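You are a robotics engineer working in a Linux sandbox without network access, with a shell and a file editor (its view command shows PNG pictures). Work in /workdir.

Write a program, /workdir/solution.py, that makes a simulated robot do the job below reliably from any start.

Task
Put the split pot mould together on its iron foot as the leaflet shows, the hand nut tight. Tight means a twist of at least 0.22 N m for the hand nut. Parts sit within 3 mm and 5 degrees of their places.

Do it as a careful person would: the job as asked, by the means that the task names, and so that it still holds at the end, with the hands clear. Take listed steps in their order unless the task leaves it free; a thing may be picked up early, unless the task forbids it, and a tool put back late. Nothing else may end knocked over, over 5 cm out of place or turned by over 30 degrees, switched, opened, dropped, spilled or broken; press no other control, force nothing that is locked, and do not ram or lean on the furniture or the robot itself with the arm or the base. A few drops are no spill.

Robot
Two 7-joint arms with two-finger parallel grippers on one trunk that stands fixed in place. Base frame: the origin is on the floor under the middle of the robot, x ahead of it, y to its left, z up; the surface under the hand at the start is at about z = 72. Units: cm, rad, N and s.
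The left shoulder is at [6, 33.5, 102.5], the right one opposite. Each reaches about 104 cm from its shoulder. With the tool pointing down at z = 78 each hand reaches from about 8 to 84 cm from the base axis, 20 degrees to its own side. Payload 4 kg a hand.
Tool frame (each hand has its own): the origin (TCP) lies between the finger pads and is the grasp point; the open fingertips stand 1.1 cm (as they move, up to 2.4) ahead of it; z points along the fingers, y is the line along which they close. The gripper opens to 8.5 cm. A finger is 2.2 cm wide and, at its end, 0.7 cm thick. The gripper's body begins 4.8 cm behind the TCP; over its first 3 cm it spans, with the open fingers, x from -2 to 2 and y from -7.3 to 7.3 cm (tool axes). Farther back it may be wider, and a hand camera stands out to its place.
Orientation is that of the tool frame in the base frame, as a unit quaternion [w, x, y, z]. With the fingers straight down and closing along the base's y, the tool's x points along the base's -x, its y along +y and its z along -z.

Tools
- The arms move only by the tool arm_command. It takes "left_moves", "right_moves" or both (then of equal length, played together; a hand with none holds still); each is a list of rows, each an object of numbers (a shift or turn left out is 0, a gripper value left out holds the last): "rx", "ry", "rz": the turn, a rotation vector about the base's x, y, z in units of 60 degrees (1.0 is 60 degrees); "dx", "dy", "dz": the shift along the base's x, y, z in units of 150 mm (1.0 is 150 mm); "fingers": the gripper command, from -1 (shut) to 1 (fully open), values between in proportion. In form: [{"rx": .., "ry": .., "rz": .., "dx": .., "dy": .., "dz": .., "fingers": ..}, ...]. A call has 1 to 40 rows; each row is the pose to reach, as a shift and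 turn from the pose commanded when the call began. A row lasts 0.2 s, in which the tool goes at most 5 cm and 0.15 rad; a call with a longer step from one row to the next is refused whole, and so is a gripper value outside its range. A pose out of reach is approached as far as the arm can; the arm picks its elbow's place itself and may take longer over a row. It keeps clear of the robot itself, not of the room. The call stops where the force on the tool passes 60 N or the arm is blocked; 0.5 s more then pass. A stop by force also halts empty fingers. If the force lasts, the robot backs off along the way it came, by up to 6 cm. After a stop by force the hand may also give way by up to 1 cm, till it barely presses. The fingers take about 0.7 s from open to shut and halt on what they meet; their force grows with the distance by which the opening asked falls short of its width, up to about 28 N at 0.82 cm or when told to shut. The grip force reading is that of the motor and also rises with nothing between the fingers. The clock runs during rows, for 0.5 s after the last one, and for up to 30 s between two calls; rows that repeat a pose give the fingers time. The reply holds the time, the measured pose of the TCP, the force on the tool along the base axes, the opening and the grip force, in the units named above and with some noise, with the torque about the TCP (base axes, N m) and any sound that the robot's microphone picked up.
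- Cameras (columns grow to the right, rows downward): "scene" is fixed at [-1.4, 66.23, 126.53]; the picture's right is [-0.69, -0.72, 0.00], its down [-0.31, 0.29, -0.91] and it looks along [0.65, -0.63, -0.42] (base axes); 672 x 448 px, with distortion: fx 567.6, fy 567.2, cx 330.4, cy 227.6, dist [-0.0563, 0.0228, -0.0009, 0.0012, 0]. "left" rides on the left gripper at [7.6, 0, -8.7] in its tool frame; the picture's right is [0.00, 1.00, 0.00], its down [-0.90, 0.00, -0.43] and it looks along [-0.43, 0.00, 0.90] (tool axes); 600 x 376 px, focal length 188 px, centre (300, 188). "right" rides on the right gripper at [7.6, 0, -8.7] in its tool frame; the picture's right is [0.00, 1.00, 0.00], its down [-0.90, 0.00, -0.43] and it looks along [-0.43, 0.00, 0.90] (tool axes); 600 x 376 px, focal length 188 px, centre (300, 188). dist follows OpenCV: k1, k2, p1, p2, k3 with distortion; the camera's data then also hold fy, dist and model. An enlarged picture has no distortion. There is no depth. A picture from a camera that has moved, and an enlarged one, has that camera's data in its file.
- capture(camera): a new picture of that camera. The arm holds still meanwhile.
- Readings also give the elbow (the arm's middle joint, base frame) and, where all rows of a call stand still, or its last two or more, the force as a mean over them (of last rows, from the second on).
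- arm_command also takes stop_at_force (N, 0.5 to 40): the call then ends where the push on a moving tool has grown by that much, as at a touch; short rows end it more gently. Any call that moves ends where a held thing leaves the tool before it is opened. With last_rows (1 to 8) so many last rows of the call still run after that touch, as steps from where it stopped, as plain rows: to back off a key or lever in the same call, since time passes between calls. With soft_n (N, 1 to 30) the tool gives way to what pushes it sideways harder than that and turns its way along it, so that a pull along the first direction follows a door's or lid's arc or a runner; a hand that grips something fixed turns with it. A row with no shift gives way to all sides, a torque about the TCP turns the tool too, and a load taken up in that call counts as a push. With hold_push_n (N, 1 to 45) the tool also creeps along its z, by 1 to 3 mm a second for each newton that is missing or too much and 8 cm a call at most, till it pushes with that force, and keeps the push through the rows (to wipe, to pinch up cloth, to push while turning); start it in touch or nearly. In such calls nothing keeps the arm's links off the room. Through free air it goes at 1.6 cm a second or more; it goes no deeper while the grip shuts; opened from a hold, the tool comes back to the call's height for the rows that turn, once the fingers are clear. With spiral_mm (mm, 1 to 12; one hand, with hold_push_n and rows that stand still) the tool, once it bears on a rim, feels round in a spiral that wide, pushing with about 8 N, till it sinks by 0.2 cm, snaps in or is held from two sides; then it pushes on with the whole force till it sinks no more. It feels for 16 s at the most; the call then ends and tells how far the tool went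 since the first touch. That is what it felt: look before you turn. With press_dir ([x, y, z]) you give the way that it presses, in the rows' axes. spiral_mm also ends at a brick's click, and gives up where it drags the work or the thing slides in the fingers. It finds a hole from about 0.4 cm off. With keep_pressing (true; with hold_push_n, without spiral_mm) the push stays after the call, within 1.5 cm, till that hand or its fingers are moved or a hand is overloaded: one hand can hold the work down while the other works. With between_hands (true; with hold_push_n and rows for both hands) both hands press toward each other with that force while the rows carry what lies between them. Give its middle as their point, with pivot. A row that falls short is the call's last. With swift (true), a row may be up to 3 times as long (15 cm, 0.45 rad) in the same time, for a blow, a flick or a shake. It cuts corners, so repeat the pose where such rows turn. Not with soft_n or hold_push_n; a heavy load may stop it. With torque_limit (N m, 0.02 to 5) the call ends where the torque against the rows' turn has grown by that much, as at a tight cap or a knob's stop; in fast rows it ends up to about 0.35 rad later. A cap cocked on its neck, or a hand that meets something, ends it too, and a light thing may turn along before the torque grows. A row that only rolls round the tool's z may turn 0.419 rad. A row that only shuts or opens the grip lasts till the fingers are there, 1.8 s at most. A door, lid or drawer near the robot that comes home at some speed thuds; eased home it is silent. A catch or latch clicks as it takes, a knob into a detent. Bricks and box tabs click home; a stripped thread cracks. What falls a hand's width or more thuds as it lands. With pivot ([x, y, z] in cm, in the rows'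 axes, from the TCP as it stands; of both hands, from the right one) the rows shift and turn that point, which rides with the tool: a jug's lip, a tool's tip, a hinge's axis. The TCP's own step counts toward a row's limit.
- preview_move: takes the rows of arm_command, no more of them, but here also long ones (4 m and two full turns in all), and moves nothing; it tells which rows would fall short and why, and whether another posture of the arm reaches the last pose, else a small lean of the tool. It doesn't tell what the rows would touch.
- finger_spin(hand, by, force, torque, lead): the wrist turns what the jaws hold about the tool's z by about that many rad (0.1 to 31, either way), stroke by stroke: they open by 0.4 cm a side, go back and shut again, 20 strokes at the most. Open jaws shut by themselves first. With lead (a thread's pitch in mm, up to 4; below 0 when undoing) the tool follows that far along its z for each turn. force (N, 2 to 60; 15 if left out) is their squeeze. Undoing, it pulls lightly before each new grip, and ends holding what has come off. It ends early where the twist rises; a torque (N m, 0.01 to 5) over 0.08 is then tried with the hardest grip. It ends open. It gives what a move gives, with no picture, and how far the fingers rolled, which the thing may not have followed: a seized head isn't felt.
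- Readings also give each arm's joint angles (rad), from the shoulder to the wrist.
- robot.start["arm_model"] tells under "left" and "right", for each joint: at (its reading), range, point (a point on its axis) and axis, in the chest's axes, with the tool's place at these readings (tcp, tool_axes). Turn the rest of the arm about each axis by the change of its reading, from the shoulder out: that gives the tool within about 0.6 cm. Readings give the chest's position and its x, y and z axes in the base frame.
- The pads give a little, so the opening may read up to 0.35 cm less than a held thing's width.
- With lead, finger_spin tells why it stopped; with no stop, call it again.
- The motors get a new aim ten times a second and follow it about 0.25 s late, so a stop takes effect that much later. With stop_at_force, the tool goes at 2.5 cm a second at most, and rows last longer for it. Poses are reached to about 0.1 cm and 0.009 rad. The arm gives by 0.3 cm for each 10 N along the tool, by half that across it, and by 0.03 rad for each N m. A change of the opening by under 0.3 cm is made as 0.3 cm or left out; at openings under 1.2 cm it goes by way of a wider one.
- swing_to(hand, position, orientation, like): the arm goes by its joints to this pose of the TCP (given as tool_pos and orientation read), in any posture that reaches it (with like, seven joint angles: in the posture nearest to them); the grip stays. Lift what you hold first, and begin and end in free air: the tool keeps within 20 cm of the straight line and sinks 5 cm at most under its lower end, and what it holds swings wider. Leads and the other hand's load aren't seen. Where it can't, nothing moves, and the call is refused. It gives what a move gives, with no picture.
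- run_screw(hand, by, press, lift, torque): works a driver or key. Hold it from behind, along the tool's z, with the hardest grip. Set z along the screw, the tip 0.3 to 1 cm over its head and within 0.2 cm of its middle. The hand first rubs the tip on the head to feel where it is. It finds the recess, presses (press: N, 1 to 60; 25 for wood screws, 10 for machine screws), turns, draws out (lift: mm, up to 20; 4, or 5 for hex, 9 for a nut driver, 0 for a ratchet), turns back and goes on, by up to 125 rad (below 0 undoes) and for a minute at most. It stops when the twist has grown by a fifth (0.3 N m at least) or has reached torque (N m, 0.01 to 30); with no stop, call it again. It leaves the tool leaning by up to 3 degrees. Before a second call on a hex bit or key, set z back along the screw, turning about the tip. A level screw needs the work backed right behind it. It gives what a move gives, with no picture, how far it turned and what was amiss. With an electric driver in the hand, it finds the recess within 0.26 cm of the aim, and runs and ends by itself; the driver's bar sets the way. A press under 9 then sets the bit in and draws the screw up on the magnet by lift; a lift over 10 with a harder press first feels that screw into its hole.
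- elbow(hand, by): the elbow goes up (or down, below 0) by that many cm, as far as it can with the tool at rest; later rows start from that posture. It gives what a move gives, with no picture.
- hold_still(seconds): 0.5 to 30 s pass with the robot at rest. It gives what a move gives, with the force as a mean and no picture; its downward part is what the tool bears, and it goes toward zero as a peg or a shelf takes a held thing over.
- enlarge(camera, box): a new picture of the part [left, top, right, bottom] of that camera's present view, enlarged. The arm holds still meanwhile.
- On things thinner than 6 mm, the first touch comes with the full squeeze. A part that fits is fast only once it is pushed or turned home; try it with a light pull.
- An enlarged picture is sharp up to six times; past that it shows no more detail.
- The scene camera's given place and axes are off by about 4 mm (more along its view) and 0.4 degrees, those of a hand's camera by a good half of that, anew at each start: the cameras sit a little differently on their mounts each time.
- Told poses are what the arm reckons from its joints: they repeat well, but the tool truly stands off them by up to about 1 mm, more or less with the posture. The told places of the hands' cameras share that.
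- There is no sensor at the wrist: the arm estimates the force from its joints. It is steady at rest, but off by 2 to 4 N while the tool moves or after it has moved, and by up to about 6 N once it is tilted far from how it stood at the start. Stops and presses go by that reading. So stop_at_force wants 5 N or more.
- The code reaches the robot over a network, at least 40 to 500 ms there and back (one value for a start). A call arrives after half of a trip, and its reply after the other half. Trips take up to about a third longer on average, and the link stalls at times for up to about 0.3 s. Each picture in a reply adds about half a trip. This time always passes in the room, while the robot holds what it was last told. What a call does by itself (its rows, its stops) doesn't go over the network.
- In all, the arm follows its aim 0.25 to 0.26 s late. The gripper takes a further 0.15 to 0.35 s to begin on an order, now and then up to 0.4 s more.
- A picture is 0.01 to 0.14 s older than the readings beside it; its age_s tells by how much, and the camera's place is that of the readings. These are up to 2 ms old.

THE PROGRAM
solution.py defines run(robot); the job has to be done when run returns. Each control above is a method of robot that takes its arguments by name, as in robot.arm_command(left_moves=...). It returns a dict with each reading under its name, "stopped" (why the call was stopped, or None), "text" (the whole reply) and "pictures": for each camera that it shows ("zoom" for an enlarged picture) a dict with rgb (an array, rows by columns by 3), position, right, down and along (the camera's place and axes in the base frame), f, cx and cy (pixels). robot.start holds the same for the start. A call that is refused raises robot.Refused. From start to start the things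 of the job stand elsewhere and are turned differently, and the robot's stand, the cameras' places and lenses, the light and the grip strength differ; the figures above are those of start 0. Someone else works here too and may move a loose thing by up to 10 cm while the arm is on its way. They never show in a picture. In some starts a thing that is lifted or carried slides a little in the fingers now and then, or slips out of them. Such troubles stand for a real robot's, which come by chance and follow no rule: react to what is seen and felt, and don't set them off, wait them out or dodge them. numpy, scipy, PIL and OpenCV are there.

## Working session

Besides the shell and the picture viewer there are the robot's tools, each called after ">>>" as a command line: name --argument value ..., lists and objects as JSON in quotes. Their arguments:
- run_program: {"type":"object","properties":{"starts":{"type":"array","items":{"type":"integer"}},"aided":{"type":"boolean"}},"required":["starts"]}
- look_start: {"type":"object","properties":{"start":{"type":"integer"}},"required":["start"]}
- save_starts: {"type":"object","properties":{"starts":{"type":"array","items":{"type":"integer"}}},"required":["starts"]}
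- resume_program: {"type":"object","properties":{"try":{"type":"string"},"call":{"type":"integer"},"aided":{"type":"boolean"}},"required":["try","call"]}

Start 0 reads:
time: 0.0
left_tool_pos: [41.21, 20.53, 111.78]
left_orientation: [0.002, 0.0, 1.0, 0.0]
left_contact_force: [0.0, 0.0, 0.0]
left_moment: [0.0, 0.0, 0.0]
left_width: 8.52
left_finger_force: 0.1
left_joint angles: [-0.016, 0.164, -0.429, 1.464, 0.068, 1.525, 2.73]
left_elbow: [12.61, 33.72, 144.0]
right_tool_pos: [43.27, -15.6, 106.81]
right_orientation: [0.001, 0.0, 1.0, 0.0]
right_contact_force: [0.0, 0.0, 0.0]
right_moment: [0.0, 0.0, 0.0]
right_width: 8.52
right_finger_force: 0.0
right_joint angles: [-0.103, 0.328, -0.75, 1.485, 0.223, 1.415, 2.487]
right_elbow: [18.99, -35.09, 142.49]
chest position: [0.01, -0.01, 102.47]
chest axes: [[1.0, 0.0, 0.0], [0.0, 1.0, 0.0], [0.0, 0.0, 1.0]]
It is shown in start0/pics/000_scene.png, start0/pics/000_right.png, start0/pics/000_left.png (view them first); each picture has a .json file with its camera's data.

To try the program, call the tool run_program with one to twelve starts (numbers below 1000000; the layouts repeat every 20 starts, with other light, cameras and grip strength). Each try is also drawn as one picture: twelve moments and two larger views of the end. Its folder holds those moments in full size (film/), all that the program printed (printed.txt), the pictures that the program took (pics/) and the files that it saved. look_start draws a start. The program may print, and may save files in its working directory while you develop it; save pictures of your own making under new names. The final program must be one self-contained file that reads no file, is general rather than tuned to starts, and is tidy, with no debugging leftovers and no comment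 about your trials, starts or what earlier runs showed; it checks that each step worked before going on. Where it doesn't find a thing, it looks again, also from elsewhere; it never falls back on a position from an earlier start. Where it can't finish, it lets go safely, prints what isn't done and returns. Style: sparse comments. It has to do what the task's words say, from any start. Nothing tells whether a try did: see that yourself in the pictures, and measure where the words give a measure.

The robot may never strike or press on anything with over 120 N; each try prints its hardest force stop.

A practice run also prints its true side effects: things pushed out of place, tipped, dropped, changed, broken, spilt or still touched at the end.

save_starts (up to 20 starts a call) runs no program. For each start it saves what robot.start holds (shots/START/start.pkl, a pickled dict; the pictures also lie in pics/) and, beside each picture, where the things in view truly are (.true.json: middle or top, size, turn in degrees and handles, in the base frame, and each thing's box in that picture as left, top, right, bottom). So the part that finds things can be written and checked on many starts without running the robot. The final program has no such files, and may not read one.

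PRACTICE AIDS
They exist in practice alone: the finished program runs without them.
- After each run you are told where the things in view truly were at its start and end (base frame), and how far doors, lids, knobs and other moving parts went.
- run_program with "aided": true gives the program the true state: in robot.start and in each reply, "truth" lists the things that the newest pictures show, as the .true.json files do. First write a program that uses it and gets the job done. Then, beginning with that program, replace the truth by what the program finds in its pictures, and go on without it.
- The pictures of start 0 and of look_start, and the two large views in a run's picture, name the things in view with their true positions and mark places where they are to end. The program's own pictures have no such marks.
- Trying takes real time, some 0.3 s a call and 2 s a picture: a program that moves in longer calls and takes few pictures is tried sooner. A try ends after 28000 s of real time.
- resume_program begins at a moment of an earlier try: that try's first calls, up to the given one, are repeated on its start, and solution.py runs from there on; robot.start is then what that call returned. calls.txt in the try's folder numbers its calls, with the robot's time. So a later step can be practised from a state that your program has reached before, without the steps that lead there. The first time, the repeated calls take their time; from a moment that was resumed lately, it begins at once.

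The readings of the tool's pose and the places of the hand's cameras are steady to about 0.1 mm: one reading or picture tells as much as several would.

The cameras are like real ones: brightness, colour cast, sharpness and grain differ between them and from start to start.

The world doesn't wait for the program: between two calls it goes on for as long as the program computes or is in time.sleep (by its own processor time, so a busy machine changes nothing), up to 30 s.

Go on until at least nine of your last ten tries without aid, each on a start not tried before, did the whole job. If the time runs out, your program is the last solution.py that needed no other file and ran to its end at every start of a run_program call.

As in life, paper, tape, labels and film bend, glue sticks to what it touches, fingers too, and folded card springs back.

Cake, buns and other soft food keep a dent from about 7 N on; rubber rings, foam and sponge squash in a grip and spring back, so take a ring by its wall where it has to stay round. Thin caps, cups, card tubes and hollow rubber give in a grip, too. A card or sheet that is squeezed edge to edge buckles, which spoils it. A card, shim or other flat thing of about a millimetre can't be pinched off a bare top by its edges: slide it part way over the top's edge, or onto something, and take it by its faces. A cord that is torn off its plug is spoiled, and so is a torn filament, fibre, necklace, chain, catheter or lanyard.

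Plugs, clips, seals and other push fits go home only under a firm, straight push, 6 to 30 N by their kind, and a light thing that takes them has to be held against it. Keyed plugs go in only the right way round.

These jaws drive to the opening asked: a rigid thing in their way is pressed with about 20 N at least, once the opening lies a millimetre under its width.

```bash
cd /workdir; ls -laR . | head -50; for f in start0/pics/*.json; do echo $f; cat $f; echo; done; nproc; free -g; python3 -c "import cv2, numpy, scipy; print(cv2.__version__, numpy.__version__, scipy.__version__)"
```

```text
.:
total 16
drwxr-xr-x  4 agent agent 4096 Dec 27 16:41 .
drwxr-xr-x 22 root  root  4096 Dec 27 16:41 ..
drwxr-xr-x  2 agent agent 4096 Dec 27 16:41 pics
drwxr-xr-x  3 agent agent 4096 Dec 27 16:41 start0

./pics:
total 8
drwxr-xr-x 2 agent agent 4096 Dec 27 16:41 .
drwxr-xr-x 4 agent agent 4096 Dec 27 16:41 ..

./start0:
total 12
drwxr-xr-x 3 agent agent 4096 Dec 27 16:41 .
drwxr-xr-x 4 agent agent 4096 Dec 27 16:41 ..
drwxr-xr-x 2 agent agent 4096 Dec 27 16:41 pics

./start0/pics:
total 1156
drwxr-xr-x 2 agent agent   4096 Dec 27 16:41 .
drwxr-xr-x 3 agent agent   4096 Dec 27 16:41 ..
-rw-r--r-- 1 agent agent    190 Jan  1  1970 000_left.json
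-rw-r--r-- 1 agent agent 341652 Jan  1  1970 000_left.png
-rw-r--r-- 1 agent agent    194 Jan  1  1970 000_right.json
-rw-r--r-- 1 agent agent 351433 Jan  1  1970 000_right.png
-rw-r--r-- 1 agent agent    275 Jan  1  1970 000_scene.json
-rw-r--r-- 1 agent agent 463595 Jan  1  1970 000_scene.png
start0/pics/000_left.json
{"position": [33.6, 20.4, 120.41], "right": [-0.001, 1.0, -0.0015], "down": [0.901, 0.0016, 0.4338], "along": [0.4338, -0.0009, -0.901], "f": 188.4, "cx": 300.0, "cy": 188.0, "age_s": 0.047}
start0/pics/000_right.json
{"position": [35.69, -15.59, 115.46], "right": [-0.0001, 1.0, -0.0004], "down": [0.902, 0.0003, 0.4318], "along": [0.4318, -0.0003, -0.902], "f": 188.4, "cx": 300.0, "cy": 188.0, "age_s": 0.046}
start0/pics/000_scene.json
{"position": [-1.4, 66.23, 126.53], "right": [-0.6916, -0.7222, 0.0], "down": [-0.3068, 0.2938, -0.9053], "along": [0.6538, -0.6261, -0.4248], "f": 567.6, "cx": 330.4, "cy": 227.6, "fy": 567.2, "dist": [-0.0563, 0.0228, -0.0009, 0.0012, 0], "model": "radial", "age_s": 0.066}
2
               total        used        free      shared  buff/cache   available
Mem:               3           0           3           0           0           3
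Swap:              0           0           0
4.12.0 2.3.5 1.16.1
```

View /workdir/start0/pics/000_scene.png

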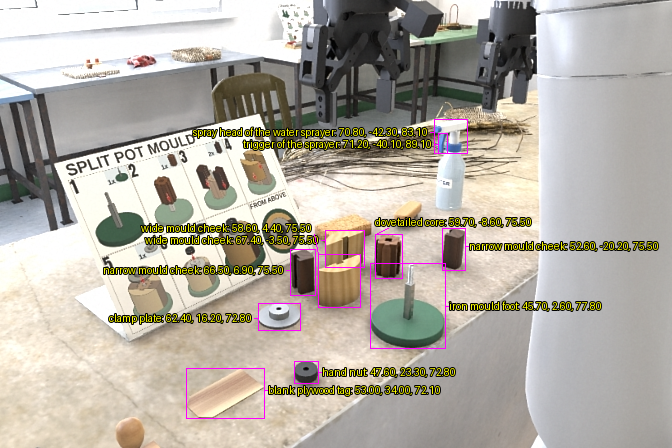

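View /workdir/start0/pics/000_right.png

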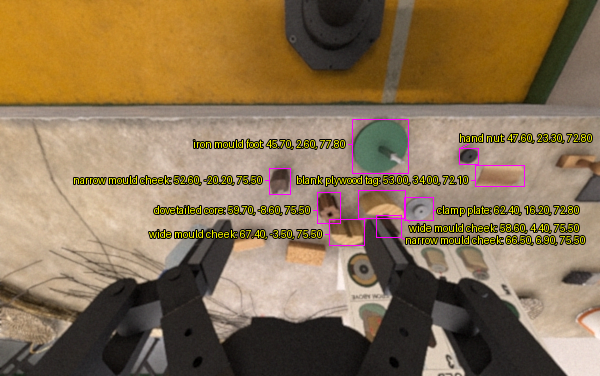

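View /workdir/start0/pics/000_left.png

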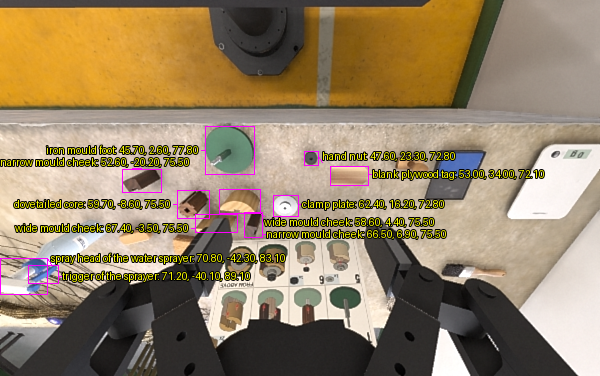

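>>> save_starts --starts '[0,1,2,3,4,5,6,7,8,9,10,11,12,13,14,15,16,17,18,19]'

```text
shots/0: start.pkl, pics/000_scene.true.json, pics/000_right.true.json, pics/000_left.true.json
shots/1: start.pkl, pics/000_scene.true.json, pics/000_right.true.json, pics/000_left.true.json
shots/2: start.pkl, pics/000_scene.true.json, pics/000_right.true.json, pics/000_left.true.json
shots/3: start.pkl, pics/000_scene.true.json, pics/000_right.true.json, pics/000_left.true.json
shots/4: start.pkl, pics/000_scene.true.json, pics/000_right.true.json, pics/000_left.true.json
shots/5: start.pkl, pics/000_scene.true.json, pics/000_right.true.json, pics/000_left.true.json
shots/6: start.pkl, pics/000_scene.true.json, pics/000_right.true.json, pics/000_left.true.json
shots/7: start.pkl, pics/000_scene.true.json, pics/000_right.true.json, pics/000_left.true.json
shots/8: start.pkl, pics/000_scene.true.json, pics/000_right.true.json, pics/000_left.true.json
shots/9: start.pkl, pics/000_scene.true.json, pics/000_right.true.json, pics/000_left.true.json
shots/10: start.pkl, pics/000_scene.true.json, pics/000_right.true.json, pics/000_left.true.json
shots/11: start.pkl, pics/000_scene.true.json, pics/000_right.true.json, pics/000_left.true.json
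shots/12: start.pkl, pics/000_scene.true.json, pics/000_right.true.json, pics/000_left.true.json
shots/13: start.pkl, pics/000_scene.true.json, pics/000_right.true.json, pics/000_left.true.json
shots/14: start.pkl, pics/000_scene.true.json, pics/000_right.true.json, pics/000_left.true.json
shots/15: start.pkl, pics/000_scene.true.json, pics/000_right.true.json, pics/000_left.true.json
shots/16: start.pkl, pics/000_scene.true.json, pics/000_right.true.json, pics/000_left.true.json
shots/17: start.pkl, pics/000_scene.true.json, pics/000_right.true.json, pics/000_left.true.json
shots/18: start.pkl, pics/000_scene.true.json, pics/000_right.true.json, pics/000_left.true.json
shots/19: start.pkl, pics/000_scene.true.json, pics/000_right.true.json, pics/000_left.true.json
```

```bash
cd /workdir; cat > solution.py <<'EOF'
def run(robot):
    print({k: v for k, v in robot.start.items() if k not in ('pictures',)})
    for box in ([50,105,310,345],[55,150,175,260],[120,125,240,240],[180,110,300,225],[95,225,215,345],[150,210,270,320],[200,190,310,290],[280,215,470,350],[250,280,350,390]):
        r = robot.enlarge(camera="scene", box=box)
        print({k: v for k, v in r.items() if k not in ('pictures',)})
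        print({k: (v if k != 'rgb' else v.shape) for k, v in r['pictures']['zoom'].items()})
EOF
```

```text
(no output)
```

>>> run_program --starts '[0]' --aided true

```text
start 0: the program ran to its end; ended at 4 s after 9 calls; force stops 0; side effects: none; picture: runs/002_start0/film.png
truly, at the start (base frame, cm): iron mould foot middle [45.7, 2.6, 77.8], turned 6.0 degrees; dovetailed core middle [59.7, -8.6, 75.5], turned -58.0 degrees; wide mould cheek middle [67.4, -3.5, 75.5], turned -5.0 degrees; wide mould cheek middle [58.6, 4.4, 75.5], turned 174.0 degrees; narrow mould cheek middle [66.5, 6.9, 75.5], turned -104.0 degrees; narrow mould cheek middle [52.6, -20.2, 75.5], turned -167.0 degrees; clamp plate middle [62.4, 16.2, 72.8], turned -11.0 degrees; hand nut middle [47.6, 23.3, 72.8], turned 43.0 degrees; trigger of the sprayer middle [71.2, -40.1, 89.1], turned to -0.0 degrees (shut 0.0, open 20.0); spray head of the water sprayer middle [70.8, -42.3, 83.1], turned -100.0 degrees; blank plywood tag middle [53.0, 34.0, 72.1], turned -90.0 degrees
truly, at the end (base frame, cm): iron mould foot middle [45.7, 2.6, 77.8], turned 6.0 degrees; dovetailed core middle [59.7, -8.6, 75.5], turned -58.0 degrees; wide mould cheek middle [67.4, -3.5, 75.5], turned -5.0 degrees; wide mould cheek middle [58.6, 4.4, 75.5], turned 174.0 degrees; narrow mould cheek middle [66.5, 6.9, 75.5], turned -104.0 degrees; narrow mould cheek middle [52.6, -20.2, 75.5], turned -167.0 degrees; clamp plate middle [62.4, 16.2, 72.8], turned -11.0 degrees; hand nut middle [47.6, 23.3, 72.8], turned 43.0 degrees; trigger of the sprayer middle [71.2, -40.1, 89.1], turned to -0.0 degrees (shut 0.0, open 20.0); spray head of the water sprayer middle [70.8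, -42.3, 83.1], turned -100.0 degrees; blank plywood tag middle [53.0, 34.0, 72.1], turned -90.0 degrees
truly, parts that move: trigger of the sprayer turns from 0 (shut) to 20 (open) degrees: -0 at the start, -0 to -0 on the way, -0 at the end
 [70.8, -42.3, 83.1], 'size': [9.0, 3.6, 20.6], 'yaw': -100.0, 'tilt': 0, 'foot_top_z': [72.8, 93.4]}, {'name': 'blank plywood tag', 'centre': [53.0, 34.0, 72.1], 'size': [10.0, 5.6, 0.2], 'yaw': -90.0, 'tilt': 0, 'foot_top_z': [72.0, 72.2]}]}
{'position': array([ -1.4 ,  66.23, 126.53]), 'right': array([-0.6916, -0.7222,  0.    ]), 'down': array([-0.3068,  0.2938, -0.9053]), 'along': array([ 0.6538, -0.6261, -0.4248]), 'f': 1872.2, 'cx': 188.0, 'cy': 41.4, 'age_s': 0.107, 'rgb': (448, 672, 3)}
{'stopped': None, 'text': '4.03 times; it has an f, cx and cy of its own', '4.03 times; it has an f, cx and cy of its own': '', 'truth': [{'name': 'iron mould foot', 'centre': [45.7, 2.6, 77.8], 'size': [12.0, 12.0, 11.6], 'yaw': 6.0, 'tilt': 0, 'foot_top_z': [72.0, 83.6]}, {'name': 'dovetailed core', 'centre': [59.7, -8.6, 75.5], 'size': [4.8, 4.8, 7.0], 'yaw': -58.0, 'tilt': 0, 'foot_top_z': [72.0, 79.0]}, {'name': 'wide mould cheek', 'centre': [67.4, -3.5, 75.5], 'size': [3.2, 9.3, 7.0], 'yaw': -5.0, 'tilt': 0, 'foot_top_z': [72.0, 79.0]}, {'name': 'wide mould cheek', 'centre': [58.6, 4.4, 75.5], 'size': [3.2, 9.3, 7.0], 'yaw': 174.0, 'tilt': 0, 'foot_top_z': [72.0, 79.0]}, {'name': 'narrow mould cheek', 'centre': [66.5, 6.9, 75.5], 'size': [3.2, 3.6, 7.0], 'yaw': -104.0, 'tilt': 0, 'foot_top_z': [72.0, 79.0]}, {'name': 'narrow mould cheek', 'centre': [52.6, -20.2, 75.5], 'size': [3.2, 3.6, 7.0], 'yaw': -167.0, 'tilt': 0, 'foot_top_z': [72.0, 79.0]}, {'name': 'clamp plate', 'centre': [62.4, 16.2, 72.8], 'size': [7.2, 7.2, 1.7], 'yaw': -11.0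, 'tilt': 0, 'foot_top_z': [72.0, 73.7]}, {'name': 'hand nut', 'centre': [47.6, 23.3, 72.8], 'size': [3.4, 3.4, 1.7], 'yaw': 43.0, 'tilt': 0, 'foot_top_z': [72.0, 73.7]}, {'name': 'trigger of the sprayer', 'centre': [71.2, -40.1, 89.1], 'handles': [[71.3, -39.5, 88.6]], 'moves': 'turns', 'axis': [-0.98, 0.17, 0.0], 'pivot': [71.1, -40.6, 91.6], 'now': -0.0, 'shut_open': [0.0, 20.0]}, {'name': 'spray head of the water sprayer', 'centre': [70.8, -42.3, 83.1], 'size': [9.0, 3.6, 20.6], 'yaw': -100.0, 'tilt': 0, 'foot_top_z': [72.8, 93.4]}, {'name': 'blank plywood tag', 'centre': [53.0, 34.0, 72.1], 'size': [10.0, 5.6, 0.2], 'yaw': -90.0, 'tilt': 0, 'foot_top_z': [72.0, 72.2]}]}
{'position': array([ -1.4 ,  66.23, 126.53]), 'right': array([-0.6916, -0.7222,  0.    ]), 'down': array([-0.3068,  0.2938, -0.9053]), 'along': array([ 0.6538, -0.6261, -0.4248]), 'f': 2286.3, 'cx': 459.3, 'cy': -211.3, 'age_s': 0.07, 'rgb': (448, 672, 3)}
```

```bash
cd /workdir; ls -R runs/002_start0; head -c 6000 runs/002_start0/printed.txt; echo; cat runs/002_start0/calls.txt; cat shots/0/pics/000_scene.true.json
```

```text
runs/002_start0:
calls.txt
film
film.png
pics
printed.txt
solution.py

runs/002_start0/film:
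00_0s.png
01_0s.png
02_0s.png
03_0s.png
04_0s.png
05_0s.png
06_4s.png
07_4s.png
08_4s.png
09_4s.png
10_4s.png
11_4s.png

runs/002_start0/pics:
000_left.json
000_left.png
000_right.json
000_right.png
000_scene.json
000_scene.png
001_zoom.json
001_zoom.png
002_zoom.json
002_zoom.png
003_zoom.json
003_zoom.png
004_zoom.json
004_zoom.png
005_zoom.json
005_zoom.png
006_zoom.json
006_zoom.png
007_zoom.json
007_zoom.png
008_zoom.json
008_zoom.png
009_zoom.json
009_zoom.png
{'stopped': None, 'text': 'time: 0.0\nleft_tool_pos: [41.21, 20.53, 111.78]\nleft_orientation: [0.002, 0.0, 1.0, 0.0]\nleft_contact_force: [0.0, 0.0, 0.0]\nleft_moment: [0.0, 0.0, 0.0]\nleft_width: 8.52\nleft_finger_force: 0.1\nleft_joint angles: [-0.016, 0.164, -0.429, 1.464, 0.068, 1.525, 2.73]\nleft_elbow: [12.61, 33.72, 144.0]\nright_tool_pos: [43.27, -15.6, 106.81]\nright_orientation: [0.001, 0.0, 1.0, 0.0]\nright_contact_force: [0.0, 0.0, 0.0]\nright_moment: [0.0, 0.0, 0.0]\nright_width: 8.52\nright_finger_force: 0.0\nright_joint angles: [-0.103, 0.328, -0.75, 1.485, 0.223, 1.415, 2.487]\nright_elbow: [18.99, -35.09, 142.49]\nchest position: [0.01, -0.01, 102.47]\nchest axes: [[1.0, 0.0, 0.0], [0.0, 1.0, 0.0], [0.0, 0.0, 1.0]]', 'time': 0.0, 'left_tool_pos': [41.21, 20.53, 111.78], 'left_orientation': [0.002, 0.0, 1.0, 0.0], 'left_contact_force': [0.0, 0.0, 0.0], 'left_moment': [0.0, 0.0, 0.0], 'left_width': 8.52, 'left_finger_force': 0.1, 'left_joint angles': [-0.016, 0.164, -0.429, 1.464, 0.068, 1.525, 2.73], 'left_elbow': [12.61, 33.72, 144.0], 'right_tool_pos': [43.27, -15.6, 106.81], 'right_orientation': [0.001, 0.0, 1.0, 0.0], 'right_contact_force': [0.0, 0.0, 0.0], 'right_moment': [0.0, 0.0, 0.0], 'right_width': 8.52, 'right_finger_force': 0.0, 'right_joint angles': [-0.103, 0.328, -0.75, 1.485,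 0.223, 1.415, 2.487], 'right_elbow': [18.99, -35.09, 142.49], 'chest position': [0.01, -0.01, 102.47], 'chest axes': [[1.0, 0.0, 0.0], [0.0, 1.0, 0.0], [0.0, 0.0, 1.0]], 'truth': [{'name': 'iron mould foot', 'centre': [45.7, 2.6, 77.8], 'size': [12.0, 12.0, 11.6], 'yaw': 6.0, 'tilt': 0, 'foot_top_z': [72.0, 83.6]}, {'name': 'dovetailed core', 'centre': [59.7, -8.6, 75.5], 'size': [4.8, 4.8, 7.0], 'yaw': -58.0, 'tilt': 0, 'foot_top_z': [72.0, 79.0]}, {'name': 'wide mould cheek', 'centre': [67.4, -3.5, 75.5], 'size': [3.2, 9.3, 7.0], 'yaw': -5.0, 'tilt': 0, 'foot_top_z': [72.0, 79.0]}, {'name': 'wide mould cheek', 'centre': [58.6, 4.4, 75.5], 'size': [3.2, 9.3, 7.0], 'yaw': 174.0, 'tilt': 0, 'foot_top_z': [72.0, 79.0]}, {'name': 'narrow mould cheek', 'centre': [66.5, 6.9, 75.5], 'size': [3.2, 3.6, 7.0], 'yaw': -104.0, 'tilt': 0, 'foot_top_z': [72.0, 79.0]}, {'name': 'narrow mould cheek', 'centre': [52.6, -20.2, 75.5], 'size': [3.2, 3.6, 7.0], 'yaw': -167.0, 'tilt': 0, 'foot_top_z': [72.0, 79.0]}, {'name': 'clamp plate', 'centre': [62.4, 16.2, 72.8], 'size': [7.2, 7.2, 1.7], 'yaw': -11.0, 'tilt': 0, 'foot_top_z': [72.0, 73.7]}, {'name': 'hand nut', 'centre': [47.6, 23.3, 72.8], 'size': [3.4, 3.4, 1.7], 'yaw': 43.0, 'tilt': 0, 'foot_top_z': [72.0, 73.7]}, {'name': 'trigger of the sprayer', 'centre': [71.2, -40.1, 89.1], 'handles': [[71.3, -39.5, 88.6]], 'moves': 'turns', 'axis': [-0.98, 0.17, 0.0], 'pivot': [71.1, -40.6, 91.6], 'now': -0.0, 'shut_open': [0.0, 20.0]}, {'name': 'spray head of the water sprayer', 'centre': [70.8, -42.3, 83.1], 'size': [9.0, 3.6, 20.6], 'yaw': -100.0, 'tilt': 0, 'foot_top_z': [72.8, 93.4]}, {'name': 'blank plywood tag', 'centre': [53.0, 34.0, 72.1], 'size': [10.0, 5.6, 0.2], 'yaw': -90.0, 'tilt': 0, 'foot_top_z': [72.0, 72.2]}], 'arm_model': {'left':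 {'at': [-0.01606, 0.16371, -0.429, 1.46485, 0.06842, 1.52472, 2.73057], 'range': [[-3.05433, 3.05433], [-2.19911, 2.19911], [-3.05433, 3.05433], [0.03491, 2.53073], [-3.05433, 3.05433], [-2.04204, 2.04204], [-3.05433, 3.05433]], 'point': [[6.0, 33.0, -12.84], [5.99, 33.54, 0.0], [9.41, 34.23, 20.76], [12.58, 33.7, 41.56], [31.42, 24.8, 40.71], [41.12, 20.56, 40.25], [41.16, 20.53, 23.51]], 'axis': [[0.0, 0.0, -1.0], [-0.016, 0.9999, 0.0], [0.1629, 0.0026, 0.9866], [0.3957, 0.9159, -0.0678], [0.916, -0.399, -0.0429], [0.3994, 0.9168, 0.0006], [0.0032, -0.0008, -1.0]], 'slides': [False, False, False, False, False, False, False], 'tcp': [41.21, 20.52, 9.3], 'tool_axes': [[-1.0, -0.0002, -0.0032], [-0.0002, 1.0, -0.0008], [0.0032, -0.0008, -1.0]]}, 'right': {'at': [-0.10315, 0.32725, -0.74997, 1.48597, 0.22375, 1.41494, 2.48657], 'range': [[-3.05433, 3.05433], [-2.19911, 2.19911], [-3.05433, 3.05433], [0.03491, 2.53073], [-3.05433, 3.05433], [-2.04204, 2.04204], [-3.05433, 3.05433]], 'point': [[6.0, -33.0, -12.84], [5.94, -33.53, 0.0], [12.61, -34.86, 19.92], [18.97, -35.05, 39.98], [34.95, -22.01, 36.91], [43.24, -15.62, 35.28], [43.24, -15.6, 18.53]], 'axis': [[0.0, 0.0, 1.0], [0.1029, 0.9947, 0.0], [-0.3198, 0.0331, -0.9469], [-0.5667, 0.7943, 0.2191], [-0.7837, -0.6017, 0.1541], [-0.6089, 0.7932, 0.0], [-0.0009, -0.0006, 1.0]], 'slides': [False, False, False, False, False, False, False], 'tcp': [43.26, -15.59, 4.33], 'tool_axes': [[-1.0, 0.0004, -0.0009], [0.0004, 1.0, 0.0006], [0.0009, 0.0006, -1.0]]}}}
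{'stopped': None, 'text': '1.84 times; it has an f, cx and cy of its own', '1.84 times; it has an f, cx and cy of its own': '', 'truth': [{'name': 'iron mould foot', 'centre': [45.7, 2.6, 77.8], 'size': [12.0, 12.0, 11.6], 'yaw': 6.0, 'tilt': 0, 'foot_top_z': [72.0, 83.6]}, {'name': 'dovetailed core', 'centre': [59.7, -8.6, 75.5], 'size': [4.8, 4.8, 7.0], 'yaw': -58.0, 'tilt': 0, 'foot_top_z': [72.0, 79.0]}, {'name': 'wide mould cheek', 'centre': [67.4, -3.5, 75.5], 'size': [3.2, 9.3, 7.0], 'yaw': -5.0, 'tilt': 0, 'foot_top_z': [72.0, 79.0]}, {'name': 'wide mould cheek', 'centre': [58.6, 4.4, 75.5], 'size': [3.2, 9.3, 7.0], 'yaw': 174.0, 'tilt': 0, 'foot_top_z': [72.0, 79.0]}, {'name': 'narrow mould cheek', 'centre': [66.5, 6.9, 75.5], 'size': [3.2, 3.6, 7.0], 'yaw': -104.0, 'tilt': 0, 'foot_top_z': [72.0, 79.0]}, {'name': 'narrow mould cheek', 'centre': [52.6, -20.2, 75.5], 'size': [3.2, 3.6, 7.0], 'yaw': -167.0, 'tilt': 0, 'foot_top_z': [72.0, 79.0]}, {'name': 'clamp plate', 'centre': [62.4, 16.2, 72.8], 'size': [7.2, 7.2, 1.7], 'yaw': -11.0, 'tilt': 0, 'foot_top_z': [72.0, 73.7]}, {'name': 'hand nut', 'centre': [47.6, 23.3, 72.8], 'size': [3.4, 3.4, 1.7], 'yaw': 43.0, 'tilt': 0, 'foot_top_z': [72.0, 73.7]}, {'name': 'trigger of the sprayer', 'centre': [71.2, -40.1, 89.1], 'handles': [[71.3, -39.5, 88.6]], 'mo
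1 0.2 s enlarge
2 0.6 s enlarge
3 1.0 s enlarge
4 1.5 s enlarge
5 1.9 s enlarge
6 2.3 s enlarge
7 2.8 s enlarge
8 3.2 s enlarge
9 3.6 s enlarge
{"time_s": 0.0, "things": [{"name": "iron mould foot", "centre": [45.7, 2.6, 77.8], "size": [12.0, 12.0, 11.6], "yaw": 6.0, "tilt": 0, "foot_top_z": [72.0, 83.6], "box": [370, 263, 445, 348]}, {"name": "dovetailed core", "centre": [59.7, -8.6, 75.5], "size": [4.8, 4.8, 7.0], "yaw": -58.0, "tilt": 0, "foot_top_z": [72.0, 79.0], "box": [375, 234, 402, 278]}, {"name": "wide mould cheek", "centre": [67.4, -3.5, 75.5], "size": [3.2, 9.3, 7.0], "yaw": -5.0, "tilt": 0, "foot_top_z": [72.0, 79.0], "box": [325, 230, 364, 267]}, {"name": "wide mould cheek", "centre": [58.6, 4.4, 75.5], "size": [3.2, 9.3, 7.0], "yaw": 174.0, "tilt": 0, "foot_top_z": [72.0, 79.0], "box": [318, 254, 360, 307]}, {"name": "narrow mould cheek", "centre": [66.5, 6.9, 75.5], "size": [3.2, 3.6, 7.0], "yaw": -104.0, "tilt": 0, "foot_top_z": [72.0, 79.0], "box": [290, 249, 315, 295]}, {"name": "narrow mould cheek", "centre": [52.6, -20.2, 75.5], "size": [3.2, 3.6, 7.0], "yaw": -167.0, "tilt": 0, "foot_top_z": [72.0, 79.0], "box": [442, 228, 465, 270]}, {"name": "clamp plate", "centre": [62.4, 16.2, 72.8], "size": [7.2, 7.2, 1.7], "yaw": -11.0, "tilt": 0, "foot_top_z": [72.0, 73.7], "box": [258, 303, 300, 330]}, {"name": "hand nut", "centre": [47.6, 23.3, 72.8], "size": [3.4, 3.4, 1.7], "yaw": 43.0, "tilt": 0, "foot_top_z": [72.0, 73.7], "box": [294, 361, 318, 383]}, {"name": "trigger of the sprayer", "centre": [71.2, -40.1, 89.1], "handles": [[71.3, -39.5, 88.6]], "moves": "turns", "axis": [-0.98, 0.17, 0.0], "pivot": [71.1, -40.6, 91.6], "now": -0.0, "shut_open": [0.0, 20.0], "box": [438, 133, 447, 153]}, {"name": "spray head of the water sprayer", "centre": [70.8,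 -42.3, 83.1], "size": [9.0, 3.6, 20.6], "yaw": -100.0, "tilt": 0, "foot_top_z": [72.8, 93.4], "box": [434, 119, 467, 153]}, {"name": "blank plywood tag", "centre": [53.0, 34.0, 72.1], "size": [10.0, 5.6, 0.2], "yaw": -90.0, "tilt": 0, "foot_top_z": [72.0, 72.2], "box": [186, 368, 264, 418]}]}
```

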